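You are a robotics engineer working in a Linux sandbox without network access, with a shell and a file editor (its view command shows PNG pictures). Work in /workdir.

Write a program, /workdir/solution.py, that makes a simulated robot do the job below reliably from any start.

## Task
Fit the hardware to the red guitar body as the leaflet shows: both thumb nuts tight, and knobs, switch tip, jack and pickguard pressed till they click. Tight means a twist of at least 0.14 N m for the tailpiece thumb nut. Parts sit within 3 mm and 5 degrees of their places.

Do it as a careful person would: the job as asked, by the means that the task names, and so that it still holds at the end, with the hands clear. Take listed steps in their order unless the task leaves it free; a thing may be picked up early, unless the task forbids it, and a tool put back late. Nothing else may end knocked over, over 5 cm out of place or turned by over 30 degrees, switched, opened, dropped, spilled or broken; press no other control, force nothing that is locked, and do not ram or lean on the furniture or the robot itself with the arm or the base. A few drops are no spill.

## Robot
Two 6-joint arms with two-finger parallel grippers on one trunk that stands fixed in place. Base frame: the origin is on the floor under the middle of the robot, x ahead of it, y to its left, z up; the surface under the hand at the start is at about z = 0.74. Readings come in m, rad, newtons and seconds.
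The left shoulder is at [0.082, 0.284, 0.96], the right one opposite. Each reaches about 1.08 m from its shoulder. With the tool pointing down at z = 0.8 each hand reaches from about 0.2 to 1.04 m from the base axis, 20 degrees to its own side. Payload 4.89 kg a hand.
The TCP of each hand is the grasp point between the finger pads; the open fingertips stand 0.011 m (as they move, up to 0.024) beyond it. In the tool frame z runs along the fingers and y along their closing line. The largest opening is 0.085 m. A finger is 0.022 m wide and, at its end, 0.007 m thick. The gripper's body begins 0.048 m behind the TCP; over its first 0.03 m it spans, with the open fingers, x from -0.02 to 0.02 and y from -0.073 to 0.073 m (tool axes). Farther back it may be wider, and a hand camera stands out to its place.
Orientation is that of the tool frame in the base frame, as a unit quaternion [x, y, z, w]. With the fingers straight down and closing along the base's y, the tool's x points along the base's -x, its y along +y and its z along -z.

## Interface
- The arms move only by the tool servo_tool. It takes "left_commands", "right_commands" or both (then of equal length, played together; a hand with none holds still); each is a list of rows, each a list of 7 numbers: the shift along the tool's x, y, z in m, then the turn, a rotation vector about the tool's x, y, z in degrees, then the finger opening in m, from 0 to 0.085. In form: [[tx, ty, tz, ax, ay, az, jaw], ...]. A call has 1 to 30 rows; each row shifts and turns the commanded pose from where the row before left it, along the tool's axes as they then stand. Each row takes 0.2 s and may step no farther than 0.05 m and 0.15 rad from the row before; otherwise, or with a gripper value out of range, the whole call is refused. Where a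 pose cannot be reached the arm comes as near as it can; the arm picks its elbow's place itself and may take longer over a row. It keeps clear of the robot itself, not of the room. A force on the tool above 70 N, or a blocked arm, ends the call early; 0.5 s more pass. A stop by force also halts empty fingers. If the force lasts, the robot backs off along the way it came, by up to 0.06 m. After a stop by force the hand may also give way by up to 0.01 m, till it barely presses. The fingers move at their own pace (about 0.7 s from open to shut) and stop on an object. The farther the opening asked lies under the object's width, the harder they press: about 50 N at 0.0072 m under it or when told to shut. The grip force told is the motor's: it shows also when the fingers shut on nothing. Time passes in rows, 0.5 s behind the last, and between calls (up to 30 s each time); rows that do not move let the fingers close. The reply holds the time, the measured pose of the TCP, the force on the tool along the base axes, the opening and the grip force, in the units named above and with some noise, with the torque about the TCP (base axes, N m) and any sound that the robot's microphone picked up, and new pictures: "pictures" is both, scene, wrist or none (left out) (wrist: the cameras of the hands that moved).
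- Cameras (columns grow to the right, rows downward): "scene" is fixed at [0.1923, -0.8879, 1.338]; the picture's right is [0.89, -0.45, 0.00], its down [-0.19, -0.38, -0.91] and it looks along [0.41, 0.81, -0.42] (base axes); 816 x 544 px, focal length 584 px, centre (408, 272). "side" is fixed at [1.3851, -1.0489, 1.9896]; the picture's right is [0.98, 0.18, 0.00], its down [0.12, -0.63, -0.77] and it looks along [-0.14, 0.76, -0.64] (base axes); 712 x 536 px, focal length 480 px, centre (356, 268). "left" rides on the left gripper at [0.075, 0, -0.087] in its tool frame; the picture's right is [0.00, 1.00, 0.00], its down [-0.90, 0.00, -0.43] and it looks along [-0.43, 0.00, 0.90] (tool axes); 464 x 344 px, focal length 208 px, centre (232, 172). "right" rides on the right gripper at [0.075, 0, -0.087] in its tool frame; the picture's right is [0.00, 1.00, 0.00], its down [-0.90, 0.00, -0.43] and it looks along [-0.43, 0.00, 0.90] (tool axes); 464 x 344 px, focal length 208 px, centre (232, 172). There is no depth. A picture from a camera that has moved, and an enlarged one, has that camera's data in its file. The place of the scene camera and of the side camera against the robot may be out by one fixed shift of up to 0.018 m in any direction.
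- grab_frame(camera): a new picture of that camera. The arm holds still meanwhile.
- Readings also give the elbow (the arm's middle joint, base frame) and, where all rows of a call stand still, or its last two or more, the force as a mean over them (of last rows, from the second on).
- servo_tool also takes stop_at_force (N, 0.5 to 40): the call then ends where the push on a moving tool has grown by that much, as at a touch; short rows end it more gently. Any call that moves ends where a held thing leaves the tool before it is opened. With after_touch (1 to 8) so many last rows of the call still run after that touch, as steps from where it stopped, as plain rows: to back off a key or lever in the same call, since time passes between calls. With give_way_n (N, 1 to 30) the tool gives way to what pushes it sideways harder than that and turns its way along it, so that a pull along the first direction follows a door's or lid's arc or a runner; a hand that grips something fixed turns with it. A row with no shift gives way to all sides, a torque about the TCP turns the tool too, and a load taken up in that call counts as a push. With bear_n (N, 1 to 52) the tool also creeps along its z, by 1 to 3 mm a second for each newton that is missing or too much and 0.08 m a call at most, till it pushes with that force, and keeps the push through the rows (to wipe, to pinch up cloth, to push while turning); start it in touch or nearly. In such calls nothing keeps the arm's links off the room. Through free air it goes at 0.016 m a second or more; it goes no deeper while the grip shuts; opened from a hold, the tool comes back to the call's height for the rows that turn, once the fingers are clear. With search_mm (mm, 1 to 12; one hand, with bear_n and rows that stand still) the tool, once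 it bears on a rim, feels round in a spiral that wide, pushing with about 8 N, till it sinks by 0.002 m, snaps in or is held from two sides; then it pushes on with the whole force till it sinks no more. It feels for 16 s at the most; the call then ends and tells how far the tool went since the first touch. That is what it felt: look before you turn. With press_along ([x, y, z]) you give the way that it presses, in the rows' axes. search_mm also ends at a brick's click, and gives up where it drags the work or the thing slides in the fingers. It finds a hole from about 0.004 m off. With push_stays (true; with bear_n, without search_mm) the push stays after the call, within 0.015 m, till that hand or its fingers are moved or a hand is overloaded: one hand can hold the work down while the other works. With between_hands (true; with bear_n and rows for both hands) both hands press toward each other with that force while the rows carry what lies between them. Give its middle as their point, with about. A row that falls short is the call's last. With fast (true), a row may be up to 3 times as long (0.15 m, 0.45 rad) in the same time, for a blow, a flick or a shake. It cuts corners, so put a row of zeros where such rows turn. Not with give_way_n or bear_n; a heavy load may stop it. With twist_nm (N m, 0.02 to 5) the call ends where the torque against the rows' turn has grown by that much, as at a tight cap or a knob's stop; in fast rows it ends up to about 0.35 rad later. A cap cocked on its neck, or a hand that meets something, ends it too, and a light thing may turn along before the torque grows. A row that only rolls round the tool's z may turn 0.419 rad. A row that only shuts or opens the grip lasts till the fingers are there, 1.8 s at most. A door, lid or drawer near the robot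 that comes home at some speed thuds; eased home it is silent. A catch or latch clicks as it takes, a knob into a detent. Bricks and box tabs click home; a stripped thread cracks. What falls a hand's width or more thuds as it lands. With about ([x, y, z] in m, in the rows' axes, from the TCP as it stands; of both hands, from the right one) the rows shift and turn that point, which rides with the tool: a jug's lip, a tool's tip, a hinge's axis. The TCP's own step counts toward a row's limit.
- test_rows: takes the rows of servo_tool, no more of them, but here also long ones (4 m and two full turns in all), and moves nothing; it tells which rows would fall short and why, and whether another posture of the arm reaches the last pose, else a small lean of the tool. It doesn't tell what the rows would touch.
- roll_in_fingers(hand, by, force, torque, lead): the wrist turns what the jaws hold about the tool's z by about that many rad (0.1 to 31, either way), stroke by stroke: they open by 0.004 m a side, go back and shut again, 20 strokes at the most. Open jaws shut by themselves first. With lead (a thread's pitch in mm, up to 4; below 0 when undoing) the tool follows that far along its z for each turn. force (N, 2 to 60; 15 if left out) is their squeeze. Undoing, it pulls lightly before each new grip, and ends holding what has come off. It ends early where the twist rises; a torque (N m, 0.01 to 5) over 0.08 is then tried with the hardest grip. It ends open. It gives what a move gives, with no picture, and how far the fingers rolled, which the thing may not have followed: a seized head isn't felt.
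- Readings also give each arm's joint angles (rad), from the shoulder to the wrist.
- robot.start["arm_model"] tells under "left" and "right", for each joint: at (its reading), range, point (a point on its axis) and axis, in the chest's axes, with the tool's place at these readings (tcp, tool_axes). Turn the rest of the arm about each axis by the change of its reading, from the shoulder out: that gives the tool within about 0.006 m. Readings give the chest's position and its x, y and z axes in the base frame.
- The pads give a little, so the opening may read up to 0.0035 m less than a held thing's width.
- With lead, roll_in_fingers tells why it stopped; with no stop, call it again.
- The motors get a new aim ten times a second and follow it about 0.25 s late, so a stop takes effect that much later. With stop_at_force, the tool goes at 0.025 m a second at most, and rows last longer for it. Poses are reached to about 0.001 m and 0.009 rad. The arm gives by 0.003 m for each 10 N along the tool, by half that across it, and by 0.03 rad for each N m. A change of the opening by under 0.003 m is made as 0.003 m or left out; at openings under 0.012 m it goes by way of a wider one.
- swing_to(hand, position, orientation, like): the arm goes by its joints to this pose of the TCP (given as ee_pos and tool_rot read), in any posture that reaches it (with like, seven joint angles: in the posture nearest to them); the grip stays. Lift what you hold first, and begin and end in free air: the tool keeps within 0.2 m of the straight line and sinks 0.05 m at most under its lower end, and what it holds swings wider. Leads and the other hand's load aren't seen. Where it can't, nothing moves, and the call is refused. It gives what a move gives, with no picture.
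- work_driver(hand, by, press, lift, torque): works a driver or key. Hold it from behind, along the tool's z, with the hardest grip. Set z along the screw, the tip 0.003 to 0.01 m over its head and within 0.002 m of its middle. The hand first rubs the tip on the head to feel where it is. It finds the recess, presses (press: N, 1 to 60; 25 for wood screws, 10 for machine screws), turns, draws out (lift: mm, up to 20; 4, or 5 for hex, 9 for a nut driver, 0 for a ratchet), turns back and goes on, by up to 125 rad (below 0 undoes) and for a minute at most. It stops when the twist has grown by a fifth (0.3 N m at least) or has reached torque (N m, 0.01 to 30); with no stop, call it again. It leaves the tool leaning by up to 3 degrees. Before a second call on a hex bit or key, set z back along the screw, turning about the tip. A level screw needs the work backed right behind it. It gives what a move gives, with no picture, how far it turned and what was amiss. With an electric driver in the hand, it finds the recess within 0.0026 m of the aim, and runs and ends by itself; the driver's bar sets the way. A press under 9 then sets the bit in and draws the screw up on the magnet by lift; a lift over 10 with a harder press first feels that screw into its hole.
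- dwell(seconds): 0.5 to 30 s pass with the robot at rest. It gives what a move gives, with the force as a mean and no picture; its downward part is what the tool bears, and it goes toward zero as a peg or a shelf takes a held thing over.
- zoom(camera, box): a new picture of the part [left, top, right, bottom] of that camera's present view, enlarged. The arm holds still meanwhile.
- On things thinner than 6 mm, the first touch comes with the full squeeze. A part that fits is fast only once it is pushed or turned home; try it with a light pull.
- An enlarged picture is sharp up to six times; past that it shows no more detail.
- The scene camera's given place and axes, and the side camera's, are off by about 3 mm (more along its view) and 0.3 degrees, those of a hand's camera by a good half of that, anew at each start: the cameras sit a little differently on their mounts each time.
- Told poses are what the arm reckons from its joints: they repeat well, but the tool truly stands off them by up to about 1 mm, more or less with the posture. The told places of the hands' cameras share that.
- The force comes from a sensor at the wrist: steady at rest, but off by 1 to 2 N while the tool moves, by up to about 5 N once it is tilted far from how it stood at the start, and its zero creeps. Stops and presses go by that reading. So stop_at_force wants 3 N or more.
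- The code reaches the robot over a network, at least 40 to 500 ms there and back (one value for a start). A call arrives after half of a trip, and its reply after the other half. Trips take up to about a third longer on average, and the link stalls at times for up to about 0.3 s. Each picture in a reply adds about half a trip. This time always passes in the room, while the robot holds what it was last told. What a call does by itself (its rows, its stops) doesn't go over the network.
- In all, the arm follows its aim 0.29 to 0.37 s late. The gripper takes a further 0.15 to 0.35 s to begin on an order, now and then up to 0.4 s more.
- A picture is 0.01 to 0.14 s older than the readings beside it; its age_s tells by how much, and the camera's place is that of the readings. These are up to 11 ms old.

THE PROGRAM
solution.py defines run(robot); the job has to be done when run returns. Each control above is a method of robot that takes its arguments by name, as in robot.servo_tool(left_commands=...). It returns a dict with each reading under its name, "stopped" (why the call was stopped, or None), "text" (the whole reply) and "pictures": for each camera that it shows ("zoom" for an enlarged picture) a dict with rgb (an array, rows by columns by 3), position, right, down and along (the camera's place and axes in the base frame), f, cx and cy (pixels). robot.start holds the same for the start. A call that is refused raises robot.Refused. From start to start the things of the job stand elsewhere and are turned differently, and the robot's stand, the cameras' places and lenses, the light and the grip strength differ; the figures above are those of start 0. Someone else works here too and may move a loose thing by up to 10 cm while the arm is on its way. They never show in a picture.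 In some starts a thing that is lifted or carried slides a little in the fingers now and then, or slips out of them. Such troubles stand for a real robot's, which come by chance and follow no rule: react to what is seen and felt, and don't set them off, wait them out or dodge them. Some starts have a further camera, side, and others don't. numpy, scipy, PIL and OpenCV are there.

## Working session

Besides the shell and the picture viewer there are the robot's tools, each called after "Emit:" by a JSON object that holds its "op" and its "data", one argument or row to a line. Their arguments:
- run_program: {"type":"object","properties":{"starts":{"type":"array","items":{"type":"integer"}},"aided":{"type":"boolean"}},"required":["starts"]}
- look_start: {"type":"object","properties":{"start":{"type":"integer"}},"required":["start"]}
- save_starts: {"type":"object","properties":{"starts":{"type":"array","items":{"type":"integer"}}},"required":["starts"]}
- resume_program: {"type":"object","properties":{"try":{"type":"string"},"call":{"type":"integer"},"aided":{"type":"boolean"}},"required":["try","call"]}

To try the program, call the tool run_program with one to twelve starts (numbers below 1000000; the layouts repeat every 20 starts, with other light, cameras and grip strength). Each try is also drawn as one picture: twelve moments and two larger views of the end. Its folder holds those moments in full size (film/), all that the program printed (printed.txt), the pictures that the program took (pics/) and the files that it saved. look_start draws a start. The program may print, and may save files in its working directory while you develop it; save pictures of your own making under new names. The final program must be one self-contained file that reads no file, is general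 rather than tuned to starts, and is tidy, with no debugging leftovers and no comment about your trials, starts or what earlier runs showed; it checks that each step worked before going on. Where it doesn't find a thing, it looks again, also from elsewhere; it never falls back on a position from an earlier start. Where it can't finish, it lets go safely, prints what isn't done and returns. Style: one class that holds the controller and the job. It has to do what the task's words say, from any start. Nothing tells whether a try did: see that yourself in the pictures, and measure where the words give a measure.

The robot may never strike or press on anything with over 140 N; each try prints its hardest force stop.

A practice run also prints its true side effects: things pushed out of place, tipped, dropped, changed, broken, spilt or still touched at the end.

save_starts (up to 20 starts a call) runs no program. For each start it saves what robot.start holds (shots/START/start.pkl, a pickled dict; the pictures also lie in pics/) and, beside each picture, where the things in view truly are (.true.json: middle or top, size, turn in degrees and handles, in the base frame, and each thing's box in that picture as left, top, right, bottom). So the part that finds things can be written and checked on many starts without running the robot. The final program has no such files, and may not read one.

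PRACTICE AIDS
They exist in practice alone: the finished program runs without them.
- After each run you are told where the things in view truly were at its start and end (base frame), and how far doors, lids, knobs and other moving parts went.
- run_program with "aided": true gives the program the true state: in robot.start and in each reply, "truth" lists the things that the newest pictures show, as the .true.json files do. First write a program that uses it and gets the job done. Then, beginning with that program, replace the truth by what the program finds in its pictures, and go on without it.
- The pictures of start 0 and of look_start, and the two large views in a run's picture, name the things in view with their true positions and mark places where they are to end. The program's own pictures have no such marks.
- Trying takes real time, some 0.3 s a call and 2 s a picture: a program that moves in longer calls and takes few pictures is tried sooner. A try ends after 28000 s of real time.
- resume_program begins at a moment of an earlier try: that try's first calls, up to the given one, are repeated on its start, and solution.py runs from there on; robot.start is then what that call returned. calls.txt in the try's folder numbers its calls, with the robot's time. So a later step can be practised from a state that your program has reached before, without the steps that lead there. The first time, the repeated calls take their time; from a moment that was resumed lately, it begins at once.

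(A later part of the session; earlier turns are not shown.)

```bash
cd /workdir && cat src/g_plan.py
```

```text
    # ------------------------------------------------------------ the room on the table

    @staticmethod
    def cells(points):
        """The terrain map's rows and columns, one a millimetre, under these points."""
        index = np.rint((np.asarray(points)[..., :2] - MAP_CORNER) / MM).astype(int).clip(0, MAP_SIZE - 1)
        return index[..., 0], index[..., 1]

    def map_ground(self):
        """Maps the heights of table, board and body, also with their edges drawn in and pushed out a little."""
        level = self.bench[2, 3]
        ground = np.full(MAP_SIZE, level + TABLE_LEVEL, np.float32)
        slabs = [(self.bench, BOARD_OUTLINE, BOARD_LEVEL)]
        slabs += [(self.bench, outline, BOARD_LEVEL + height * MM) for outline, height in FIXTURES]
        for pose, outline, top in slabs + [(self.body, BODY_OUTLINE, 0.0)]:
            rows, columns = self.cells(place(pose, at_height(outline, 0) * MM))
            cv2.fillPoly(ground, [np.c_[columns, rows].astype(np.int32)], float(level + top))
        limits = [grow(ground, np.ones((5, 5), np.uint8)) for grow in (cv2.erode, cv2.dilate)]
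        self.terrain = SimpleNamespace(ground=ground, ground_limits=limits)

    def map_terrain(self, without=None):
        """Maps the height of all that is known on the table, but for one part."""
        fittings = self.body_on_map()
        clouds = [*self.clutter.values(), place(fittings, self.body_skin)]
        clouds += [place(part.pose, part.kind.skin) for part in self.loose if part is not without]
        clouds += [place(fittings @ step.fitted, step.kind.skin) for step in self.steps if step.fitted is not None]
        points, terrain = np.vstack(clouds), self.terrain
        things = np.zeros(MAP_SIZE, np.float32)
        np.maximum.at(things, self.cells(points), points[:, 2].astype(np.float32))
        heights = np.maximum(things, terrain.ground)
        terrain.things, terrain.near, terrain.wide, terrain.far = (
            cv2.dilate(layer, np.ones((size, size), np.uint8))
            for layer, size in ((things, 3), (heights, 3), (heights, 7), (heights, 19)))

    def body_on_map(self):
        return shifted(self.body, (self.bench[2, 3] - self.body[2, 3]) * UP)

    def height_over(self, heights, poses, points):
        """For each pose, how far the lowest of the points placed by it lies above a map."""
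        lows = []
        for first in range(0, len(poses), 500):
            some = poses[first:first + 500]
            world = points @ some[:, :3, :3].transpose(0, 2, 1) + some[:, None, :3, 3]
            lows.append((world[..., 2] - heights[self.cells(world)]).min(axis=1))
        return np.concatenate(lows)

    def room(self, tools, opening, wide=False):
        """The clearance under the hand at each tool pose."""
        fingers, rest = hand_points(opening)
        return np.minimum(self.height_over(self.terrain.wide if wide else self.terrain.near, tools, fingers),
                          self.height_over(self.terrain.far, tools, rest) - 3 * MM)

    def room_on_way(self, hand, tools):
        """The clearance of the hand and its load in passing, with an allowance for parts not seen yet."""
        held = self.held[hand]
        points = np.vstack(hand_points(held.width if held else max(self.jaw[hand], self.opening(hand))))
        if held:
            points = np.vstack([points, place(held.pose, held.kind.skin[::4])])
        return self.height_over(np.maximum(self.terrain.far, self.bench[2, 3] - 0.01), tools, points)

    def way_is_free(self, tool, opening, direction):
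        tools = np.array([shifted(tool, direction * far) for far in (0.005, 0.012, 0.022, 0.04)])
        return self.room(tools, opening).min() > 0

    def can_reach(self, hand, *tools):
        for tool in tools:
            key = (hand, *np.rint(tool[:3, 3] / 0.008), *np.rint(tool[:3, ::2].ravel() / 0.06))
            if key not in self.reachable:
                self.reachable[key] = self.solve(hand, tool) is not None
            if not self.reachable[key]:
                return False
        return True

    # ------------------------------------------------------------ choosing grips

    @staticmethod
    def lean_cost(tools):
        lean = np.degrees(np.arccos(np.clip(-tools[..., 2, 2], -1, 1)))
        return np.where(lean < 62, lean / 25 + (lean / 45) ** 4, np.inf)

    def yaw_cost(self, hand, tools):
        """Favours the camera on the robot's side of the hand."""
        outward = unit((tools[..., :3, 3] - self.shoulder(hand))[..., :2])
        return 0.4 * (1 + (tools[..., :2, 0] * outward).sum(axis=-1))

    def pick_options(self, part):
        """The grips for which there is room round the part: their indices, tool poses, openings and costs."""
        grips = part.kind.grips
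        gap = self.height_over(self.terrain.ground, part.pose[None], part.kind.skin)[0]
        tools = shifted(part.pose, -gap * UP if abs(gap) < 3 * MM else 0) @ grips.approach
        costs = grips.cost + self.lean_cost(tools)
        spreads = np.zeros(len(costs))
        sizes = np.c_[grips.width, grips.span].round(3)
        for width, span in np.unique(sizes, axis=0):
            index = np.flatnonzero((sizes == (width, span)).all(axis=1) & np.isfinite(costs))
            if len(index):
                pads = np.vstack([lattice(*box, 1.0) for box in hand_boxes(width)[:4]])
                index = index[self.height_over(self.terrain.ground, tools[index], pads) > 0.4 * MM]
            for extra, wide, cost in ((14, True, 0), (8, True, 0.7), (8, False, 2), (4, False, 4)):
                if len(index):
                    free = self.room(tools[index], span + extra * MM, wide) > 0.4 * MM
                    spreads[index[free]] = span + extra * MM
                    costs[index[free]] += cost
                    index = index[~free]
        for tool in self.failed_grips:
            alike = (np.einsum("nij,ij->n", tools[:, :3, :3], tool[:3, :3]) > 2.9)
            costs[alike & (np.linalg.norm(tools[:, :3, 3] - tool[:3, 3], axis=1) < 0.012)] += 3
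        index = np.flatnonzero(spreads)
        return index, tools[index], spreads[index], costs[index]

    def seat_of(self, step):
        """Where the step's part belongs, in the body's axes; knobs and tip go by the plate as it was fitted."""
        plate = next(other for other in self.steps if other.kind.name == "control plate")
        if step.kind.name in ("knob", "switch tip") and plate.fitted is not None:
            return plate.fitted @ inverse(plate.seat) @ step.seat
        return step.seat

    def seating(self, hand, step, grip, width):
        """The best way round to seat a part held by this grip: (cost, turn, way left at release), or None."""
        kind = step.kind
        spins = [turn("z", around) for around in range(0, 360, 15)] if kind.round else [np.eye(3)]
        turns = np.array([frame(rotation=one @ other) for one in spins for other in kind.turns])
        tools = self.body_on_map() @ self.seat_of(step) @ turns @ grip
        costs = self.lean_cost(tools) + self.yaw_cost(hand, tools)
        if kind.screws:
            centred = np.linalg.norm(inverse(grip)[:2, 3]) < 1.5 * MM
            costs[(tools[:, 2, 2] > -np.cos(np.radians(4))) | (not centred)] = np.inf
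        index = np.flatnonzero(np.isfinite(costs))
        if not len(index):
            return None
        short = np.maximum(0.5 * MM - self.room(tools[index], width + 6 * MM), 0)
        costs = costs[index] + short / (2 * MM) + (self.room(tools[index], width + 6 * MM, True) + short < 0)
        for k in np.argsort(costs):
            tool = tools[index[k]]
            if short[k] < 0.35 * kind.entry * MM and self.can_reach(hand, tool, shifted(tool, 0.04 * UP)):
                return SimpleNamespace(cost=costs[k], turn=turns[index[k]], short=short[k])
        return None

    def attitudes(self, kind, grips, widths, lying):
        """For each grip the best way to set the part down: its pose over a floor at z = 0, and the cost.

        The part ends upright or, if lying is set, on its side. It may be let go
        leaning a little, or just above the floor, where the fingers need the room.
        """
        ups = [UP, -UP][:1 + (kind.name == "thumb nut")]
        if lying:
            sides = unit(np.cross(grips[:, :3, 1], UP)) if kind.round else np.array([0.0, 1, 0])
            ups = [sides, -sides]
        corners = np.vstack([lattice(*box, 1.0) for box in hand_boxes(np.median(widths) + 4 * MM)])
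        corners[32:] += 0.006 * np.sign(corners[32:]) * [1, 1, 0]
        best = np.full(len(grips), np.inf), np.tile(np.eye(4), (len(grips), 1, 1))
        for up, lean in itertools.product(ups, range(0, kind.steady + 1, 10)):
            up = np.broadcast_to(up, (len(grips), 3))
            toward = unit(-grips[:, :3, 2] + up * (up * grips[:, :3, 2]).sum(axis=1, keepdims=True) + 1e-6)
            z = unit(up * np.cos(np.radians(lean)) + toward * np.sin(np.radians(lean)))
            x = unit(np.cross(grips[:, :3, 1], z))
            poses = np.tile(np.eye(4), (len(grips), 1, 1))
            poses[:, :3, :3] = np.stack([x, np.cross(z, x), z], axis=1)
            poses[:, 2, 3] = -(z @ kind.corners.T).min(axis=1)
            tools = poses @ grips
            drop = np.maximum(0.8 * MM - (tools[:, 2, :3] @ corners.T).min(axis=1) - tools[:, 2, 3], 0)
            poses[:, 2, 3] += drop
            costs = self.lean_cost(tools) + 2 * lean / kind.steady + np.where(drop < 0.012, drop / (1.2 * MM), np.inf)
            better = costs < best[0]
            best[0][better], best[1][better] = costs[better], poses[better]
        return best

    def landing_spots(self, hand, point, step):
        """Free places on the board, best first, from which a hand can take the part on to its seat."""
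        spots = place(self.bench, at_height(lattice((-370, -165), (390, 125), 15), BOARD_LEVEL / MM) * MM)
        even = np.abs(self.terrain.near - spots[0, 2]) < 1 * MM
        space = cv2.distanceTransform(even.astype(np.uint8), cv2.DIST_L2, 5)[self.cells(spots)] * MM
        within = {one: np.linalg.norm((np.vstack([spots, (self.body @ step.seat)[:3, 3]]) - self.shoulder(one))[:, :2],
                                      axis=1) < UPRIGHT_REACH for one in HANDS}
        onward = np.any([within[one][:-1] & within[one][-1] for one in HANDS], axis=0)
        costs = np.linalg.norm(spots - point, axis=1) + 12 * np.maximum(0.05 - space, 0)
        costs += 2.0 * ~onward + 1.0 * ~within[hand][:-1]
        chosen = []
        for k in np.argsort(costs):
            if space[k] > 0.022 and all(np.linalg.norm(spots[k] - other) > 0.04 for other in chosen):
                chosen.append(spots[k])
        return chosen[:6]

    def landing(self, hand, kind, spots, attitude, grip, width, drop=1.5 * MM):
        """The part's pose for letting it go at the first spot and turn that suit, or None."""
        skin = kind.skin[::3]
        for spot in spots:
            poses = np.array([frame(spot, self.bench[:3, :3] @ turn("z", around)) @ attitude
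                              for around in range(0, 360, 15)])
            rise = np.maximum(-self.height_over(self.terrain.near, poses, skin),
                              0.5 * MM - self.room(poses @ grip, width + 6 * MM, True)).clip(0)
            under = self.terrain.ground[self.cells(skin @ poses[:, :3, :3].transpose(0, 2, 1) + spot)]
            free = (rise < drop) & (under.min(axis=1) > spot[2] - 1 * MM)
            poses[:, 2, 3] += rise
            tools = poses @ grip
            for k in np.argsort(self.yaw_cost(hand, tools) + rise / (2 * MM)):
                back = -tools[k, :3, 2]
                if (free[k] and self.can_reach(hand, tools[k], shifted(tools[k], 0.04 * UP))
                        and self.way_is_free(tools[k], width + 6 * MM, back)):
                    return poses[k]
        return None

    @staticmethod
    def hands_clash(giver, width, taker, spread, margin=3 * MM):
        """Whether the hands would touch as one comes up to the part and the other draws back from it."""
        boxes, points = hand_boxes(width + 8 * MM), np.vstack(hand_points(spread))
        between = inverse(giver) @ taker
        poses = [between @ frame(shift) for shift in [(0, 0, 0), (0, 0, -0.02), *TAKER_LOOKS]]
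        poses += [shifted(between, (0, 0, back)) for back in (0.02, 0.05)]
        return any(in_boxes(place(pose, points), boxes, margin).any() for pose in poses)

    def meeting(self, giver, kind, spots, grips, widths):
        """The part's pose, low over a free spot, in which both hands reach their grips from their own sides."""
        up = -unit(grips[0][:3, 2] + grips[1][:3, 2])
        left = unit(grips[1][:3, 2] - grips[0][:3, 2]) * SIDE[giver]
        for spot, yaw, tilt in itertools.product(spots, (0, 25, -25), (0, 15, -15)):
            pose = frame(spot, turn("z", yaw) @ turn("y", tilt) @ np.array([np.cross(left, up), left, up]))
            rooms = [self.room((pose @ grip)[None], width + 0.025, True)[0] for grip, width in zip(grips, widths)]
            pose[2, 3] += 0.018 - min(*rooms, self.height_over(self.terrain.far, pose[None], kind.skin[::4])[0])
            ways = [[pose @ grip @ frame((0, 0, -back)) for back in (0, 0.12)] for grip in grips]
            if pose[2, 3] < spot[2] + 0.1 and self.can_reach(giver, *ways[0]) and self.can_reach(OTHER[giver], *ways[1]):
                return pose
        return None

    def passing(self, giver, step, grip, width, spots):
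        """The other hand's best grip for taking the held part over in the air and seating it, or None."""
        kind, taker = step.kind, OTHER[giver]
        grips = kind.grips
        apart = np.degrees(np.arccos(np.clip(grips.pose[:, :3, 2] @ grip[:3, 2], -1, 1)))
        costs = grips.cost + self.lean_cost(grips.pose) + np.maximum(apart - 90, 0) / 20
        costs[(apart < 60) | (apart > 135) | (grips.width < THIN)] = np.inf
        best = None
        for k in np.argsort(costs)[:400]:
            if not np.isfinite(costs[k]) or (best and costs[k] >= best.cost):
                break
            spread = grips.width[k] + 14 * MM
            key = (kind.name, taker, k)
            if key not in self.seatings:
                self.seatings[key] = self.seating(taker, step, grips.pose[k], grips.width[k])
            seating = self.seatings[key]
            if seating is None or self.hands_clash(grip, width, grips.pose[k], spread):
                continue
            cost = costs[k] + seating.cost - self.lean_cost(grips.pose[k])
            if best is None or cost < best.cost:
                pose = self.meeting(giver, kind, spots, (grip, grips.pose[k]), (width, grips.width[k]))
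                if pose is not None:
                    best = SimpleNamespace(cost=cost, aim="seat", pose=pose, grip=grips.pose[k],
                                           approach=grips.pose[k], width=grips.width[k], spread=spread)
        return best

    def plan(self, part, step, favoured=None):
        """Chooses hand and grip: straight to the seat if that goes well, else to the board or to the other hand."""
        self.map_terrain(without=part)
        kind, self.seatings = part.kind, {}
        index, tools, spreads, costs = self.pick_options(part)
        grips, widths = kind.grips.pose[index], kind.grips.width[index]
        if not len(index):
            raise RuntimeError(f"no room for the fingers round the {kind.name}")
        onward = {"seat": np.min([self.lean_cost(frame(rotation=one) @ grips) for one in kind.turns], axis=0)}
        attitudes, detour = {}, DETOUR + 2 * step.detours
        aims = [] if kind.name == "pickguard" else ["upright"]
        if kind.round and not kind.screws and part.pose[2, 2] < -0.5:
            aims.append("lying")
        for aim in aims:
            cost, attitudes[aim] = self.attitudes(kind, grips, widths, aim == "lying")
            onward[aim] = cost + detour + 2 * DETOUR * (aim == "lying")
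        if not kind.round:
            onward["pass"] = np.full(len(grips), detour + 2.0)
        best = SimpleNamespace(cost=np.inf)
        for aim, hand in itertools.product(onward, HANDS):
            distance = np.linalg.norm(tools[:, :3, 3] - self.shoulder(hand), axis=1)
            bounds = costs + onward[aim] + self.yaw_cost(hand, tools) + 3 * distance - 2 * (hand == favoured)
            spots, tried = None if aim == "seat" else self.landing_spots(hand, part.pose[:3, 3], step), 0
            for k in np.argsort(bounds)[:3000]:
                if bounds[k] >= best.cost or tried > (600 if aim == "seat" else 40):
                    break
                back = -tools[k, :3, 2]
                if not (self.can_reach(hand, tools[k], shifted(tools[k], 0.04 * back), shifted(tools[k], 0.05 * UP))
                        and self.way_is_free(tools[k], spreads[k], back)):
                    continue
                tried += 1
                if aim == "seat":
                    seating = self.seating(hand, step, grips[k], widths[k])
                    cost = bounds[k] - onward[aim][k] + seating.cost if seating else np.inf
                elif aim == "pass":
                    passing = self.passing(hand, step, grips[k], widths[k], spots)
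                    cost = bounds[k] + passing.cost - 2 if passing else np.inf
                else:
                    pose = self.landing(hand, kind, spots, attitudes[aim][k], grips[k], widths[k])
                    cost = np.inf if pose is None else bounds[k]
                if cost < best.cost:
                    best = SimpleNamespace(cost=cost, aim=aim, hand=hand, grip=grips[k], width=widths[k],
                                           approach=kind.grips.approach[index[k]], spread=spreads[k])
        if not np.isfinite(best.cost):
            raise RuntimeError(f"no way found to take the {kind.name}")
        return best
```

```bash
cd /workdir && cat src/h_steps.py
```

```text
    # ------------------------------------------------------------ looking about

    def station(self, hand, eye, axes):
        """The tool's pose that puts its camera at the eye."""
        return frame(eye - axes @ self.mount[hand][:3, 3], axes)

    def whole_picture(self, hand):
        return self.zoom(hand, np.r_[0, 0, self.camera(hand, np.eye(4)).size])

    def take_bearings(self):
        """Calibrates both cameras and finds the body, the board and the leaflet's stand."""
        for attempt in range(4):
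            views = []
            for hand in HANDS:
                eye = np.array([0.56 + 0.03 * attempt, (0.17 + 0.05 * attempt) * SIDE[hand], TABLE_HEIGHT + 0.43])
                tool = self.station(hand, eye, pointing_down(-12 * SIDE[hand], 14))
                self.go(hand, self.line(self.tool(hand), tool, 0.04), rest=3)
                self.calibrated[hand] = self.calibrated[hand] or self.calibrate(hand)
                views.append(self.whole_picture(hand))
            if all(self.calibrated.values()) and self.find_body(views) and self.find_bench(views):
                return
        raise RuntimeError("the body and the leaflet were not found")

    def side_of(self, point):
        return HANDS[int(point[1] < self.bench[1, 3])]

    def scan(self, hand):
        """Pictures of that hand's half of the table from four stations, a little different ones each time."""
        self.use(hand)
        self.jaw[hand] = OPEN
        shift = 0.03 * np.sin(np.array([2.4, -1.1]) * self.scans[hand])
        self.scans[hand] += 1
        width, height = self.camera(hand, np.eye(4)).size
        stations = []
        for out, ahead, tilt in ((0.19, -0.17, 0), (0.19, -0.07, 9), (0.33, -0.07, 9), (0.33, -0.17, 0)):
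            eye = self.bench[:3, 3] + (ahead + shift[1], out * SIDE[hand] + shift[0], 0.32)
            self.travel(hand, self.station(hand, eye, pointing_down(0, tilt)), 0.03)
            stations.append([self.zoom(hand, np.array([u, v, u + 0.345, v + 0.345]) * [width, height, width, height])
                             for u, v in itertools.product((0, 0.3275, 0.655), (0, 0.26))])
        return stations

    def survey(self):
        """Searches anew those halves of the table on which something may have changed."""
        self.search({hand: self.scan(hand) for hand in HANDS if hand in self.stale})
        self.stale.clear()

    def search(self, stations):
        spots = self.bench[:3, 3] + at_height(lattice((-0.26, -0.54), (0.3, 0.54), 0.04), BOARD_LEVEL + 0.008)
        halves = {hand: spots[(spots[:, 1] - self.bench[1, 3]) * SIDE[hand] > -0.03] for hand in stations}
        self.sightings = [one for one in self.sightings if self.side_of(one.pose[:3, 3]) not in stations
                          or (one.sure and self.on_body(one.pose[:3, 3]))]
        self.find_parts(sum(stations.values(), []), np.unique(np.vstack(list(halves.values())), axis=0))
        for hand in stations:
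            self.clutter[hand] = self.find_cords(stations[hand], halves[hand])
        self.map_terrain()

    def viewpoints(self, hand, target, height, offsets):
        """Tool poses, all turned alike, that put the camera at these offsets (outward, sideways) over the target."""
        outward = unit((target - self.shoulder(hand)) * [1, 1, 0])
        heading = np.degrees(np.arctan2(outward[1], outward[0]))
        for back, tilt, rise in ((0, 0, 0), (0.04, 10, 0), (0.08, 20, 0), (0, 0, 0.05), (0.12, 28, 0.02),
                                 (0.16, 34, 0.04), (0.16, 20, 0.1), (0.24, 35, 0.1)):
            eyes = [target + turn("z", heading) @ (out - back, side, height + rise) for out, side in offsets]
            tools = np.array([self.station(hand, eye, pointing_down(heading, tilt)) for eye in eyes])
            if self.room(tools, OPEN, True).min() > 0.02 and self.can_reach(hand, *tools):
                return tools
        raise RuntimeError(f"the {hand} hand has no view of that place")

    def look_round(self, hand, target, *radii):
        """Pictures of a place from three sides, enlarged to each radius."""
        self.use(hand)
        self.jaw[hand] = OPEN
        self.map_terrain()
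        views = []
        for tool in self.viewpoints(hand, target, 0.18, ((0.0, 0.075), (-0.085, 0), (0.0, -0.075))):
            self.travel(hand, tool)
            views += [self.zoom_on(hand, target + radius * SIGHTS) for radius in radii]
        return views

    def nearest_hand(self, point):
        return min(HANDS, key=lambda hand: np.linalg.norm(point - self.shoulder(hand)))

    def note(self, kind, pose):
        """Enters a part whose place is known."""
        self.sightings.append(SimpleNamespace(kind=kind, pose=pose, share=1.0, rating=1.0, sure=True))
        self.assign()

    def forget(self, part):
        """Drops a sighting, and those that lost to it at its place."""
        outline = cKDTree(place(part.pose, part.kind.skin)[:, :2])
        self.sightings = [one for one in self.sightings if one is not part and (
            any(one is other for other in self.loose) or outline.query(one.pose[:2, 3])[0] > 4 * MM)]
        self.assign()

    def lose(self, kind, point):
        """Notes that a part has gone from a place, so that the table round it is searched again."""
        self.lost = SimpleNamespace(kind=kind, point=point)
        self.stale |= {self.side_of(point + (0, aside, 0)) for aside in (-0.08, 0.08)}

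    def inspect(self, part):
        """Measures a loose part from close by and returns the hand that looked."""
        kind, point = part.kind, part.pose[:3, 3]
        hand = self.nearest_hand(point)
        views = self.look_round(hand, point, kind.radius + 0.008)
        self.map_terrain(without=part)
        seen = self.identify(kind, [[view] for view in views], point)
        if seen and not (seen.rating > 0.12 - 0.04 * self.vain_searches and self.is_vacant(kind, seen.pose, 6 * MM)):
            seen = None
        if part.sure and self.on_body(point):
            again = self.rate(kind, self.fit(kind.model, part.pose, views), views)
            seen = again if again.share > (seen.share - 0.03 if seen else 0.45) else seen
        self.seen = seen, views
        if seen is None:
            self.sightings = [one for one in self.sightings if one is not part]
            self.assign()
            if part.sure or part.rating > CLEAR:
                self.lose(kind, point)
            else:
                self.mistaken.append((kind, point))
            raise RuntimeError(f"the {kind.name} is not where it was expected")
        part.pose, part.sure = self.fit(kind.model, seen.pose, views, (1, 0.6, 0.4)), True
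        return hand

    def choose_part(self, step):
        """A loose part for this step, the one that lies best; searches the table where that is called for."""
        if self.stale:
            self.survey()
        parts = [part for part in self.loose if part.kind is step.kind]
        if parts:
            return min(parts, key=self.awkwardness)
        self.vain_searches += 1
        if self.vain_searches > 4:
            raise LookupError(f"no {step.kind.name} was found")
        self.stale = set(HANDS)
        if self.vain_searches % 2 == 0:
            self.mistaken.clear()
            step.placed, step.hand = self.seat_of(step), self.nearest_hand((self.body @ step.seat)[:3, 3])
        raise RuntimeError(f"no {step.kind.name} is in sight")

    def awkwardness(self, part):
        """Prefers the part that was seen clearly and stands upright, near the robot and clear of others."""
        point = part.pose[:3, 3]
        upright = max((part.pose[:3, :3] @ same)[2, 2] for same in part.kind.turns)
        gaps = [np.linalg.norm(other.pose[:3, 3] - point) - other.kind.radius for other in self.loose if other is not part]
        failures = sum(np.linalg.norm(tool[:3, 3] - point) < 0.05 for tool in self.failed_grips)
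        return point[0] - upright + 10 * max(0.04 - min(gaps, default=1), 0) + 0.3 * failures - 5 * min(part.rating, CLEAR)

    def assembly(self, without=None):
        """The edge model of the body with all that is fitted to it."""
        pieces = body_drawing()
        for step in self.steps:
            if step.fitted is not None and step is not without:
                pieces += [placed(piece, step.fitted[:3, :3], step.fitted[:3, 3] / MM) for piece in step.kind.drawing]
        return edge_model(pieces, 2.0)

    def refit_body(self, views, without=None):
        """Measures the body anew in these pictures; tells whether it is there."""
        model = self.assembly(without)
        level = frame(self.body[:3, 3], aligning(self.body[:3, 2], UP) @ self.body[:3, :3])
        pose = self.fit(model, self.body, views, (3, 2, 1.2, 0.8, 0.5), (level, np.eye(3), (3, 3, 1, 0.04, 0.04, 1)))
        self.body_share = self.agreement(model, pose, views)[0]
        if self.body_share > 0.35:
            self.body = pose
        return self.body_share > 0.35

    def locate_body(self, hand, near):
        """Measures the body round a place on it, from where the hand now holds a part."""
        held, views = self.held[hand], []
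        for side in (-1, 1):
            middle = near + self.tool(hand)[:3, :3] @ (0.02, 0.045 * side, 0)
            views.append(self.zoom_on(hand, middle + lattice((-0.05, -0.05, 0), (0.05, 0.05, 0), 1.0)))
            views[-1].blockers += [moved(views[-1].tool @ held.pose, shape) for shape in held.kind.model.solids.values()]
        self.body_views = views
        if not self.refit_body(views):
            self.body_doubted = True
            raise RuntimeError("the body is not where it was expected")

    def look_for_body(self, hand):
        """Finds the body again from above."""
        self.use(hand)
        views = []
        for tool in self.viewpoints(hand, self.body[:3, 3], 0.32, ((-0.1, 0.08), (-0.1, -0.08))):
            self.travel(hand, tool, 0.03)
            views.append(self.whole_picture(hand))
        if not self.find_body(views):
            raise RuntimeError("the body is not in sight")
        self.body_doubted = False
        self.map_ground()
        self.map_terrain()

    # ------------------------------------------------------------ taking and setting down

    def pick(self, part, plan):
        """Grasps the part, after a last look from just behind the grip, and lifts it."""
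        hand, kind = plan.hand, part.kind
        self.use(hand)
        self.map_terrain()
        self.jaw[hand] = min(plan.spread + 0.012, OPEN)
        goal = part.pose @ plan.approach
        self.travel(hand, goal @ frame((0, 0, -0.04)), 6 * MM)
        self.servo(hand, [], rest=2)
        view = self.last_view = self.zoom_on(hand, place(part.pose, kind.corners), 10 * MM)
        sight = aligning(UP, unit(part.pose[:3, 3] - view.pose[:3, 3]))
        pose = self.fit(kind.model, part.pose, [view], prior=(part.pose, sight, (3, 3, 0.4, 1.5, 1.5, 4)))
        self.last_share = self.agreement(kind.model, pose, [view])[0]
        if self.last_share < 0.36:
            self.failed_grips.append(goal)
            raise RuntimeError(f"the {kind.name} is no longer where it was")
        part.pose = pose
        self.grasp(hand, kind, pose, plan)
        self.forget(part)
        if self.feel(hand, shifted(self.tool(hand), 0.035 * UP), 12, 5 * MM) and not self.is_empty(hand):
            self.failed_grips.append(goal)
            self.servo(hand, self.line(self.tool(hand), pose @ plan.approach, 2 * MM), rest=1)
            self.let_go(hand)
            self.note(kind, pose)
            raise RuntimeError(f"the {kind.name} is stuck")
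        self.measure_held(hand)

    def grasp(self, hand, kind, pose, plan):
        """Brings the open fingers up to a part and shuts them on it."""
        goal = pose @ plan.approach
        self.jaw[hand] = plan.spread
        self.settle(hand, goal @ frame((0, 0, -0.022)))
        if not self.feel(hand, goal, 5, 1.5 * MM):
            self.settle(hand, goal)
        elif self.missed(hand, goal) < 3 * MM:
            self.servo(hand, [shifted(self.tool(hand), 0.6 * MM * UP)], rest=2)
        if self.missed(hand, goal) < 3.6 * MM:
            self.set_jaw(hand, 0.0)
        if self.jaw[hand] or not -4.5 * MM < self.opening(hand) - plan.width < 5 * MM:
            self.failed_grips.append(goal)
            self.set_jaw(hand, plan.spread)
            self.withdraw(hand)
            raise RuntimeError(f"the fingers missed the {kind.name}")
        grip = inverse(plan.grip) @ plan.approach @ inverse(self.tool(hand)) @ pose
        grip[1, 3] = inverse(plan.grip)[1, 3]
        self.held[hand] = SimpleNamespace(kind=kind, pose=grip, width=plan.width, aim=plan.aim, share=0.0, tries=0,
                                          gone=False)

    def pass_over(self, giver, step):
        """Gives the held part to the other hand, low over the board; tells whether there was a way to."""
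        held, taker = self.held[giver], OTHER[giver]
        spots = self.landing_spots(giver, self.tool(giver)[:3, 3], step)
        plan = self.passing(giver, step, inverse(held.pose), held.width, spots)
        held.tries += 1
        if plan is None:
            return False
        step.detours += 1
        self.travel(giver, plan.pose @ inverse(held.pose), 6 * MM)
        self.measure_held(giver)
        try:
            pose = self.measure_offered(giver, plan)
            held.pose = inverse(self.tool(giver)) @ pose
            if self.hands_clash(inverse(held.pose), held.width, plan.grip, plan.spread, 0.5 * MM):
                raise RuntimeError(f"the {held.kind.name} has slid in the fingers")
            self.grasp(taker, held.kind, pose, plan)
            self.let_go(giver)
        finally:
            idle = giver if self.held[taker] else taker
            self.withdraw(idle, 0.08, 0.02)
            self.park(idle)
        self.measure_held(taker)
        return True

    def measure_offered(self, giver, plan):
        """The pose of the part in the giver's fingers, as the other hand sees it in coming up."""
        held, taker = self.held[giver], OTHER[giver]
        kind, pose, views = held.kind, self.tool(giver) @ held.pose, []
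        self.jaw[taker] = min(plan.spread + 0.012, OPEN)
        self.travel(taker, pose @ plan.grip @ frame((0, 0, -0.12)))
        for shift in TAKER_LOOKS:
            self.settle(taker, pose @ plan.grip @ frame(shift))
            views.append(self.zoom_on(taker, place(pose, kind.corners), 12 * MM))
            views[-1].blockers += self.hand_shapes(giver, self.tool(giver))
        pads = self.tool(giver) @ frame((0, 0, fingertip_reach(held.width) - 4 * MM))
        poses = [self.fit(kind.model, pads @ frame((x * MM, 0, 0), turn("y", lean)) @ inverse(pads) @ pose, views,
                          (4, 2.5, 1.6, 1, 0.6, 0.4)) for x, lean in itertools.product((0, 5, -5), (0, 8, -8))]
        best = max((self.rate(kind, pose, views) for pose in poses), key=lambda one: one.share)
        self.seen = best, views
        if best.share < 0.45:
            raise RuntimeError(f"the {kind.name} is not to be seen in the other hand")
        return best.pose

    def withdraw(self, hand, distance=0.035, pace=7 * MM):
        """Draws the empty fingers back along the tool."""
        goal = shifted(self.tool(hand), -distance * self.tool(hand)[:3, 2])
        for _ in range(2):
            if not self.servo(hand, self.line(self.tool(hand), goal, pace))["stopped"]:
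                break

    def let_go(self, hand):
        """Opens the fingers just enough and draws them back."""
        self.set_jaw(hand, max(self.held[hand].width, self.opening(hand)) + 6 * MM)
        self.held[hand] = None
        self.withdraw(hand)

    def is_empty(self, hand):
        held = self.held[hand]
        return self.opening(hand) < 3 * MM if held.width > THIN else held.gone

    def measure_held(self, hand):
        """Finds how the part sits in the fingers; tells whether it has slid since it was last seen."""
        held, tool = self.held[hand], self.tool(hand)
        if self.is_empty(hand):
            raise RuntimeError(f"the {held.kind.name} slipped out of the fingers")
        if held.width < THIN:
            return False
        model = held.kind.model
        view = self.zoom_on(hand, place(tool @ held.pose, held.kind.corners), 9 * MM)
        back = inverse(view.tool)
        view.pose, view.blockers = back @ view.pose, [moved(back, shape) for shape in view.blockers]

        def fitted(seed, spreads):
            pose = self.fit(model, seed, [view], (1.6, 1, 0.6, 0.4, 0.3), (seed, np.eye(3), spreads))
            return self.agreement(model, pose, [view])[0], pose

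        share, pose = fitted(held.pose, (0.8, 0.4, 0.5, 1, 1.5, 1))
        if share < max(held.share - 0.07, 0.65):
            pads = frame((0, 0, fingertip_reach(held.width) - 4 * MM))
            seeds = [pads @ frame((x * MM, 0, z * MM), turn("y", lean)) @ inverse(pads) @ held.pose
                     for x, z, lean in itertools.product((0, 3, -3, 6, -6), (0, 4), (0, 8, -8, 18, -18))]
            slid = max((fitted(seed, (2, 0.5, 1.5, 2, 6, 2)) for seed in seeds), key=lambda one: one[0])
            if slid[0] > share + 0.05 + 15 * np.linalg.norm(slid[1][:3, 3] - pose[:3, 3]):
                share, pose = slid
        change = np.linalg.norm(place(pose, held.kind.corners) - place(held.pose, held.kind.corners), axis=1).max()
        held.pose, held.share, held.view = pose, share, view
        return change > 1.2 * MM

    def set_down(self, hand, step):
        """Sets the held part on the board, as nearly upright as the grip allows."""
        held = self.held[hand]
        self.map_terrain()
        step.detours, step.placed = step.detours + 1, None
        for _ in range(3):
            pose = self.landing_for(hand, step)
            above = shifted(pose, 0.012 * UP) @ inverse(held.pose)
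            self.travel(hand, above, 6 * MM)
            self.settle(hand, above)
            if not self.measure_held(hand):
                break
        goal = pose @ inverse(held.pose)
        gap = self.height_over(self.terrain.ground, pose[None], held.kind.skin)[0]
        if self.feel(hand, shifted(goal, -2 * MM * UP) if gap < 0.8 * MM else goal, 4):
            self.servo(hand, [shifted(self.tool(hand), 0.3 * MM * UP)], rest=1)
        pose = self.tool(hand) @ held.pose
        self.let_go(hand)
        self.note(held.kind, pose)

    def landing_for(self, hand, step):
        """The pose in which to let the held part go."""
        held = self.held[hand]
        grip = inverse(held.pose)
        now = self.tool(hand) @ held.pose
        spots = self.landing_spots(hand, now[:3, 3], step)
        for lying in ((True, False) if held.aim == "lying" else (False, True))[:1 + held.kind.round]:
            cost, attitude = self.attitudes(held.kind, grip[None], [held.width], lying)
            pose = self.landing(hand, held.kind, spots, attitude[0], grip, held.width) if np.isfinite(cost[0]) else None
            if pose is not None:
                return pose
        attitude = frame(rotation=self.bench[:3, :3].T @ now[:3, :3])
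        attitude[2, 3] = -place(attitude, held.kind.corners)[:, 2].min()
        pose = self.landing(hand, held.kind, spots, attitude, grip, held.width, 0.02)
        if pose is None:
            raise RuntimeError(f"no place found to set the {held.kind.name} down")
        return pose

    # ------------------------------------------------------------ seating the parts

    def line_up(self, hand, step):
        """Holds the part just over its seat; returns its seated pose, or None if this grip can't seat it."""
        held, kind = self.held[hand], step.kind
        self.map_terrain()
        for _ in range(4):
            seating = self.seating(hand, step, inverse(held.pose), held.width)
            if seating is None:
                return None
            seat = self.seat_of(step) @ seating.turn
            above = shifted(self.body @ seat, (kind.entry + 10) * MM * UP) @ inverse(held.pose)
            self.travel(hand, above, 6 * MM)
            step.placed, step.hand, step.fast = seat, hand, False
            self.settle(hand, above)
            self.locate_body(hand, (self.body @ seat)[:3, 3])
            if not self.measure_held(hand):
                self.settle(hand, shifted(self.body @ seat, (kind.entry + 3) * MM * UP) @ inverse(held.pose))
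                return self.body @ seat
        raise RuntimeError(f"the {kind.name} keeps sliding in the fingers")

    def insert(self, hand, step):
        """Lowers the held part onto its seat, feels it in and lets go; tells whether the grip allowed that."""
        held, kind = self.held[hand], step.kind
        held.tries += 1
        seat = self.line_up(hand, step)
        if seat is None:
            return False
        goal, clicks = seat @ inverse(held.pose), self.clicks
        self.note_insert(hand, 'over', goal)
        self.feel(hand, shifted(goal, -4 * MM * UP), 6)
        self.note_insert(hand, 'felt', goal)
        if self.is_empty(hand):
            raise RuntimeError(f"the {kind.name} slipped out of the fingers")
        down = (self.tool(hand)[:3, :3].T @ -UP).tolist()
        height = self.tool(hand)[2, 3] - goal[2, 3]
        if kind.screws:
            step.fast = self.screw_down(hand)
        elif kind.clicks or height > 3 * MM:
            self.servo(hand, [], rest=5, bear_n=45 if kind.clicks else 10, search_mm=3, press_along=down)
            step.fast = self.clicks > clicks
        self.note_insert(hand, 'searched', goal)
        self.let_go(hand)
        return True

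    def screw_down(self, hand):
        """Turns the nut between the fingers; tells whether it came tight."""
        for _ in range(5):
            reply = self.call("roll_in_fingers", hand=hand, by=12, force=15, torque=NUT_TORQUE, lead=1.0)
            self.jaw[hand] = self.opening(hand)
            if "rose to the torque" in reply["text"]:
                return True
        return False

    def reach_down(self, hand, point, opening, tilts):
        """Brings the fingertips to just above a point and returns the tool's pose for them to be there."""
        self.use(hand)
        self.map_terrain()
        self.jaw[hand] = opening
        outward = point - self.shoulder(hand)
        heading = np.degrees(np.arctan2(outward[1], outward[0]))
        axes = [pointing_down(heading + yaw, tilt) for tilt in tilts for yaw in (0, 30, -30, 60, -60, 90, -90)]
        tools = np.array([frame(point - fingertip_reach(opening) * one[:, 2], one) for one in axes])
        rooms = self.room(tools, opening)
        for tool, room in zip(tools, rooms):
            if room > min(0, rooms.max()) - 0.5 * MM and self.can_reach(hand, tool):
                self.travel(hand, shifted(tool, 0.022 * UP), 6 * MM)
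                self.settle(hand, shifted(tool, 0.012 * UP))
                return tool
        raise RuntimeError(f"the {hand} hand cannot get at that place")

    def press(self, hand, point):
        """Pushes down on a point with the shut fingers; tells whether a click was heard."""
        tool, clicks = self.reach_down(hand, point, 0.0, (0, 10, 20)), self.clicks
        self.feel(hand, shifted(tool, -4 * MM * UP), 5)
        self.note_insert(hand, 'touch', tool)
        self.servo(hand, [], rest=10, bear_n=52, press_along=(tool[:3, :3].T @ -UP).tolist())
        self.note_insert(hand, 'pressed', tool)
        self.withdraw(hand)
        return self.clicks > clicks

    def tighten(self, hand, point, jammed):
        """Takes hold of a nut on its stud and screws it down, first backing it off if it has jammed."""
        self.feel(hand, self.reach_down(hand, point - 2 * MM * UP, 0.031, (0,)), 5)
        if jammed:
            self.call("roll_in_fingers", hand=hand, by=-6, force=30, torque=2 * NUT_TORQUE, lead=-1.0)
        tight = self.screw_down(hand)
        self.set_jaw(hand, 0.031)
        self.withdraw(hand)
        return tight

    def examine(self, step):
        """Looks at a seat and returns the pose of the part on it, in the body's axes, or None."""
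        kind = step.kind
        radii = (0.05, kind.radius + 0.008) if kind.radius < 0.03 else (kind.radius,)
        views = self.look_round(step.hand, (self.body @ step.placed)[:3, 3], *radii)
        self.refit_body(views[::len(radii)], without=step)
        views, seat = views[len(radii) - 1::len(radii)], self.body @ step.placed
        others = list(self.assembly(without=step).solids.values()) + [self.slab]
        for view in views:
            view.blockers += [moved(self.body, shape) for shape in others]
        rises = np.arange(-1.5, kind.entry + 3, 1.5)
        priors = [(seat, (2, 2, 1, 0.5, 0.5, 3))] + [(shifted(seat, rise * MM * UP), (3, 3, 3, 3, 3, 3)) for rise in rises]
        poses = [self.fit(kind.model, seed, views, (2.5, 1.5, 1, 0.6, 0.4), (seed, np.eye(3), spreads))
                 for seed, spreads in priors]
        shares = np.array([self.agreement(kind.model, pose, views)[0] for pose in poses])
        shares[0] += 0.03
        pose = poses[shares.argmax()]
        self.exam = shares.max(), pose, views
        return inverse(self.body) @ pose if shares.max() > 0.45 and self.has_colour(kind, pose, views) else None
```

```bash
cd /workdir && cat src/i_job.py && cat dev/devbase.py dev/x2.py dev/x3.py dev/t_plan.py /tmp/t2.py
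```

```text
    # ------------------------------------------------------------ the job

    def offsets(self, step, pose):
        """How far a pose lies from the step's seat: sideways, upward and in degrees."""
        seat = self.seat_of(step)
        shift = pose[:3, 3] - seat[:3, 3]
        turned = [seat[:3, :3] @ same for same in step.kind.turns]
        if step.kind.round:
            lean = min(angle(pose[:3, 2], one[:, 2]) for one in turned)
        else:
            lean = min(np.degrees(np.linalg.norm(rotvec(one.T @ pose[:3, :3]))) for one in turned)
        return np.linalg.norm(shift[:2]), shift[2], lean

    def finish(self, step):
        """Checks what lies on the step's seat and drives it home; a part that sits badly is noted as loose."""
        kind = step.kind
        for rounds in range(3):
            pose = self.examine(step)
            if pose is None:
                self.lose(kind, (self.body @ step.placed)[:3, 3])
                step.placed = None
                raise RuntimeError(f"the {kind.name} is not on its seat")
            aside, above, lean = self.offsets(step, pose)
            fast = step.fast or (rounds == 2 if kind.clicks else not kind.screws)
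            if aside < 2 * MM and above < 1.8 * MM and lean < 4.5 and fast:
                step.fitted = pose
                return
            entered = aside < 2.5 * MM and lean < 12 and above < (kind.entry - 2.5 * kind.clicks) * MM
            if rounds == 2 or not (entered and (kind.clicks or kind.screws)):
                break
            if kind.screws:
                step.fast = self.tighten(step.hand, (self.body @ pose)[:3, 3], jammed=step.fast)
            for point in kind.press_points if kind.clicks else ():
                step.fast |= self.press(step.hand, place(self.body @ pose, point))
        step.placed = None
        self.note(kind, self.body @ pose)
        raise RuntimeError(f"the {kind.name} does not sit right")

    def holder(self):
        return next((hand for hand in HANDS if self.held[hand]), None)

    def advance(self, step):
        """Takes the step's part one move on: into the fingers, the other hand, onto the board or onto its seat."""
        hand = self.holder()
        if self.body_doubted:
            self.look_for_body(hand or HANDS[0])
        elif hand:
            held = self.held[hand]
            onward = {"seat": self.insert, "pass": self.pass_over}.get(held.aim)
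            if not (onward and held.tries < 2 and onward(hand, step)):
                self.set_down(hand, step)
        elif step.placed is not None:
            self.finish(step)
        else:
            part = self.choose_part(step)
            self.pick(part, self.plan(part, step, self.inspect(part)))

    def recover(self):
        """After trouble: notes a part that has left the fingers, and gets the hands into free air."""
        for hand in HANDS:
            held, tool = self.held[hand], self.tool(hand)
            if held:
                self.set_jaw(hand, 0.0)
                if self.is_empty(hand):
                    self.held[hand] = None
                    self.lose(held.kind, tool[:3, 3])
            if self.room_on_way(hand, tool[None])[0] < 0.015:
                self.servo(hand, self.line(tool, shifted(tool, 0.03 * UP), 6 * MM), rest=1)

    def carry_out(self, step):
        troubles = self.vain_searches = 0
        while step.fitted is None:
            if troubles + step.detours > 20:
                raise LookupError(f"the {step.kind.name} could not be fitted")
            try:
                self.advance(step)
            except RuntimeError as trouble:
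                troubles += 1
                self.report(trouble)
                self.recover()

    def report(self, trouble):
        print(f"Trying again: {trouble}.")

    def work(self):
        self.take_bearings()
        for step in self.steps:
            self.carry_out(step)
        for hand in HANDS:
            self.park(hand)


# ======================= development only
import time as _time, pickle as _pickle, traceback as _tb, resource as _res
np.set_printoptions(precision=1, suppress=True, linewidth=200)
NAMES={'black pickup':'black','cream pickup':'cream','bridge':'saddle','tailpiece':'stop tail','thumb nut':'nut','jack':'jack','control plate':'plate','knob':'knob','switch tip':'tip','pickguard':'guard','patch plug':'plug'}
def P(T): return '%s %s'%((T[:3,3]*1e3).round(1),np.degrees(rotvec(T[:3,:3])).round(1))
def overlay(job,name,view,model,pose,scale=1.5):
    im=cv2.resize(view.rgb,None,fx=scale,fy=scale,interpolation=cv2.INTER_CUBIC)
    if pose is not None:
      for u in project(view,place(pose,model.points[job.edges_in(view,model,pose)])): cv2.circle(im,(int((u[0]*scale-.5)*16),int((u[1]*scale-.5)*16)),10,(0,255,0),-1,cv2.LINE_AA,4)
    cv2.imwrite('o%04d_%s.jpg'%(job.calls,name.replace(' ','_')),im[...,::-1])
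KEEP='jaw held mount lens correction steps sightings loose mistaken failed_grips body bench clutter calibrated body_doubted lost scans stale clicks vain_searches calls'.split()
def freeze(s,f):
    class Pk(_pickle.Pickler):
        def persistent_id(p,o): return o.name if isinstance(o,SimpleNamespace) and hasattr(o,'drawing') else None
    for h in s.held.values():
        if h: h.view=None
    Pk(f).dump({**{k:getattr(s,k) for k in KEEP},'state':{k:v for k,v in s.state.items() if k!='pictures'}})
def thaw(s,f,state=False):
    class Up(_pickle.Unpickler):
        def persistent_load(p,n): return s.kinds[n]
    d=Up(f).load(); st=d.pop('state'); s.__dict__.update(d)
    if state: s.state.update(st)
    s.map_ground(); s.map_terrain()
class Dev(GuitarJob):
    calls=0; last_share=0
    def __init__(s,robot):
        s.T={}; s.logf=open('log.txt','w'); super().__init__(robot); _pickle.dump(dict(robot.start),open('start.pkl','wb'))
    def log(s,*a): print('[%d %.0fs]'%(s.calls,s.state['clock']),*a,file=s.logf,flush=True)
    def F(s,h): return 'F %s w %.1f'%(np.array(s.state[h+'_force']),s.opening(h)*1e3)
    def truth(s,kind,point):
        T=[t for t in s.state.get('truth',[]) if NAMES[kind.name] in t['name'] and 'size' in t]
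        if not T: return ''
        t=min(T,key=lambda t:np.linalg.norm(t['centre']-point)); return '| truth d %s tilt %s'%((point-t['centre'])*1e3,t['tilt'])
    def call(s,control,**a):
        r=super().call(control,**a); s.calls+=1
        extra=[l for l in r['text'].split('\n') if l and not l.startswith(('left','right','clock','chest','pictures','stopped: None','head pan'))]
        txt=' | '.join(extra).replace('; the commanded pose is now the measured one','')
        if control!='zoom' and (extra or r['stopped']) and not (len(extra)==1 and 'changed by as much as was asked' in txt): s.log('  >',control,txt[:600])
        return r
    def report(s,t): s.log('TROUBLE',t)
    def note_insert(s,h,what,goal): s.log('   ',what,(s.tool(h)[:3,3]-goal[:3,3])*1e3,s.F(h))
    def advance(s,step):
        with open('snap%04d.pkl'%s.calls,'wb') as f: freeze(s,f)
        super().advance(step)
    def calibrate(s,h):
        r=super().calibrate(h); s.log('calibrate',h,r,P(s.correction[h])); return r
    def take_bearings(s):
        super().take_bearings(); s.log('body',P(s.body),'%.2f'%s.body_share,'bench',P(inverse(s.body)@s.bench),'stand',P(s.stand),'%.2f'%s.stand_share)
    def survey(s):
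        t=_time.process_time(); h=sorted(s.stale); super().survey()
        s.log('SURVEY',h,'%.0fs'%(_time.process_time()-t),'; '.join('%s %s t%.0f %.2f/%.2f'%(p.kind.name,(p.pose[:3,3]*1e3).round(),angle(p.pose[:3,2],UP),p.share,p.rating) for p in s.loose if p.kind.grips and s.side_of(p.pose[:3,3]) in h),'| plugs',sum(not p.kind.grips for p in s.loose),'| missing',[k.name for k in s.kinds.values() if k.grips and s.missing(k)])
        s.map_terrain(); cv2.imwrite('o%04d_map.png'%s.calls,(np.clip((s.terrain.near[0:900,150:1450]-0.738)/0.06,0,1)*255).astype(np.uint8))
    def inspect(s,part):
        s.seen=None
        try: return super().inspect(part)
        finally:
            if s.seen:
                one,views=s.seen; p=one.pose if one else None
                if one: s.log('inspect',part.kind.name,(p[:3,3]*1e3),'tilt %.1f share %.2f rating %.2f'%(angle(p[:3,2],UP),one.share,one.rating),s.truth(part.kind,p[:3,3]))
                else: s.log('inspect',part.kind.name,part.pose[:3,3]*1e3,'NONE',s.truth(part.kind,part.pose[:3,3]))
                overlay(s,'insp_'+part.kind.name,views[1],part.kind.model,p)
    def measure_offered(s,g,plan):
        s.seen=None; held=s.held[g]; was=s.tool(g)@held.pose
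        try: return super().measure_offered(g,plan)
        finally:
            if s.seen:
                one,views=s.seen; s.log('  offered %.2f'%one.share,P(inverse(was)@one.pose),'at',one.pose[:3,3]*1e3,'taker in hand',P(inverse(plan.grip)),'leans %.0f %.0f'%tuple(angle(s.tool(h)[:3,2],-UP) for h in HANDS)); overlay(s,'offer_'+held.kind.name,views[2],held.kind.model,one.pose)
    def plan(s,part,step,h=None):
        t=_time.process_time(); p=super().plan(part,step,h); T=part.pose@p.approach
        s.log('plan',p.aim,p.hand,'cost %.1f lean %.0f grip lean %.0f width %.1f spread %.1f'%(p.cost,angle(T[:3,2],-UP),angle(p.grip[:3,2],-UP),p.width*1e3,p.spread*1e3),'in hand',P(inverse(p.grip)),'t %.0f'%(_time.process_time()-t)); return p
    def pick(s,part,plan):
        s.last_view=None
        try: super().pick(part,plan)
        except RuntimeError:
            if s.last_view: s.log('last look %.2f'%s.last_share,s.F(plan.hand)); overlay(s,'last_'+part.kind.name,s.last_view,part.kind.model,part.pose)
            raise
    def measure_held(s,h):
        old=s.held[h].pose; r=super().measure_held(h); held=s.held[h]; d=(held.pose[:3,3]-old[:3,3])*1e3
        s.log('  held %.2f'%held.share,'SLID' if r else '',d,np.degrees(rotvec(held.pose[:3,:3]@old[:3,:3].T)),'w %.1f'%(s.opening(h)*1e3),'last %.2f'%s.last_share)
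        if held.width>THIN: overlay(s,'held_'+held.kind.name,held.view,held.kind.model,held.pose)
        return r
    def locate_body(s,h,near):
        b=s.body
        try: super().locate_body(h,near)
        finally: s.log('  body %.2f'%s.body_share,P(inverse(b)@s.body))
    def set_down(s,h,step):
        super().set_down(h,step); p=s.sightings[-1]; s.log('set down',p.pose[:3,3]*1e3,'tilt %.0f'%angle(p.pose[:3,2],UP),'lean %.0f'%angle(s.tool(h)[:3,2],-UP))
    def examine(s,step):
        r=super().examine(step); sh,pose,views=s.exam; a,u,l=s.offsets(step,inverse(s.body)@pose)
        s.log('EXAM',step.kind.name,'ok' if r is not None else 'NONE','share %.2f aside %.1f above %.1f lean %.1f'%(sh,a*1e3,u*1e3,l),'fast' if step.fast else '',s.truth(step.kind,pose[:3,3])); overlay(s,'exam_'+step.kind.name,views[1],step.kind.model,pose); return r
def drive(j,work):
    try: work()
    except Exception as e:
        j.log(_tb.format_exc()); print('END',repr(e)[:200])
    print('fitted',sum(s.fitted is not None for s in j.steps),'cpu %.0f'%_time.process_time(),'MB',_res.getrusage(0).ru_maxrss//1000)
def run(robot):
    j=Dev(robot); drive(j,j.work)
# only some steps
def run(robot):
    j=Dev(robot)
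    def work():
        j.take_bearings(); j.survey()
        for step in j.steps:
            part=[p for p in j.loose if p.kind is step.kind]
            if step.kind.name=='pickguard' or (step.kind.name in('bridge','control plate') and part and part[0].pose[2,2]<0.9) or (step.kind.name=='cream pickup' and part and part[0].pose[0,3]>0.98): j.carry_out(step)
        for h in HANDS: j.park(h)
    drive(j,work)
exec(open('/workdir/dev/rep.py').read())
src=open('/workdir/dev/devbase.py').read(); import pickle as _pickle
exec(src[src.index('KEEP='):src.index('class Dev')])
def loaded(n):
    j=Rep('011_start%s'%n); thaw(j,open('/workdir/dev/snap_%s.pkl'%n,'rb')); return j
if __name__=='__main__':
  for n in sys.argv[1:]:
    j=loaded(n); out=[]
    for step in j.steps:
        part=j.choose_part(step) if not j.stale.clear() else None
        t=time.process_time()
        try:
            p=j.plan(part,step,j.nearest_hand(part.pose[:3,3])); T=part.pose@p.approach
            if p.aim!='seat' or p.cost>11 or step.kind.name=='pickguard': out.append('%s(t%.0f): %s %s c%.1f lean %.0f w%.0f/%.0f %.0fs'%(step.kind.name,angle(part.pose[:3,2],UP),p.aim,p.hand,p.cost,angle(T[:3,2],-UP),p.width*1e3,p.spread*1e3,time.process_time()-t))
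        except RuntimeError as e: out.append('!! %s (t%.0f) %s %.0fs'%(e,angle(part.pose[:3,2],UP),part.pose[:3,3]*1e3,time.process_time()-t))
        step.fitted=step.seat; j.forget(part)
    print(n,' | '.join(out),flush=True)
__name__='x'
exec(open('/workdir/dev/t_plan.py').read())
ims=[]
for n,name,near in ((103,'cream pickup',(1.01,.28)),(106,'pickguard',(.566,-.142)),(105,'thumb nut',(.641,.278)),(108,'bridge',(.6,.2))):
    j=loaded(n); part=min([p for p in j.loose if p.kind.name==name],key=lambda p:np.linalg.norm(p.pose[:2,3]-near))
    for step in j.steps:
        if step.kind.name==name: break
        q=[p for p in j.loose if p.kind is step.kind][0]; step.fitted=step.seat; j.forget(q)
    j.map_terrain(); r,c=j.cells(part.pose[:3,3]); im=(np.clip((j.terrain.near[r-150:r+150,c-150:c+150]-0.738)/0.07,0,1)*255).astype(np.uint8)[::-1,::-1]; ims.append(im)
    j.map_terrain(without=part); idx,tools,sp,costs=j.pick_options(part)
    lean=np.degrees(np.arccos(-tools[:,2,2])); 
    for h in HANDS:
        ok=[k for k in range(len(idx)) if j.can_reach(h,tools[k],shifted(tools[k],-0.04*tools[k,:3,2]),shifted(tools[k],0.05*UP))]
        fr=[k for k in ok if j.way_is_free(tools[k],sp[k],-tools[k,:3,2])]
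        print(n,name,P(part.pose),h,len(idx),len(ok),len(fr),sorted(set(lean[fr].round())),sorted(set((part.kind.grips.width[idx][fr]*1e3).round())), 'all leans',sorted(set(lean.round()))[:12])
sheet(ims,4,'/workdir/view/a.png',1.4)
```

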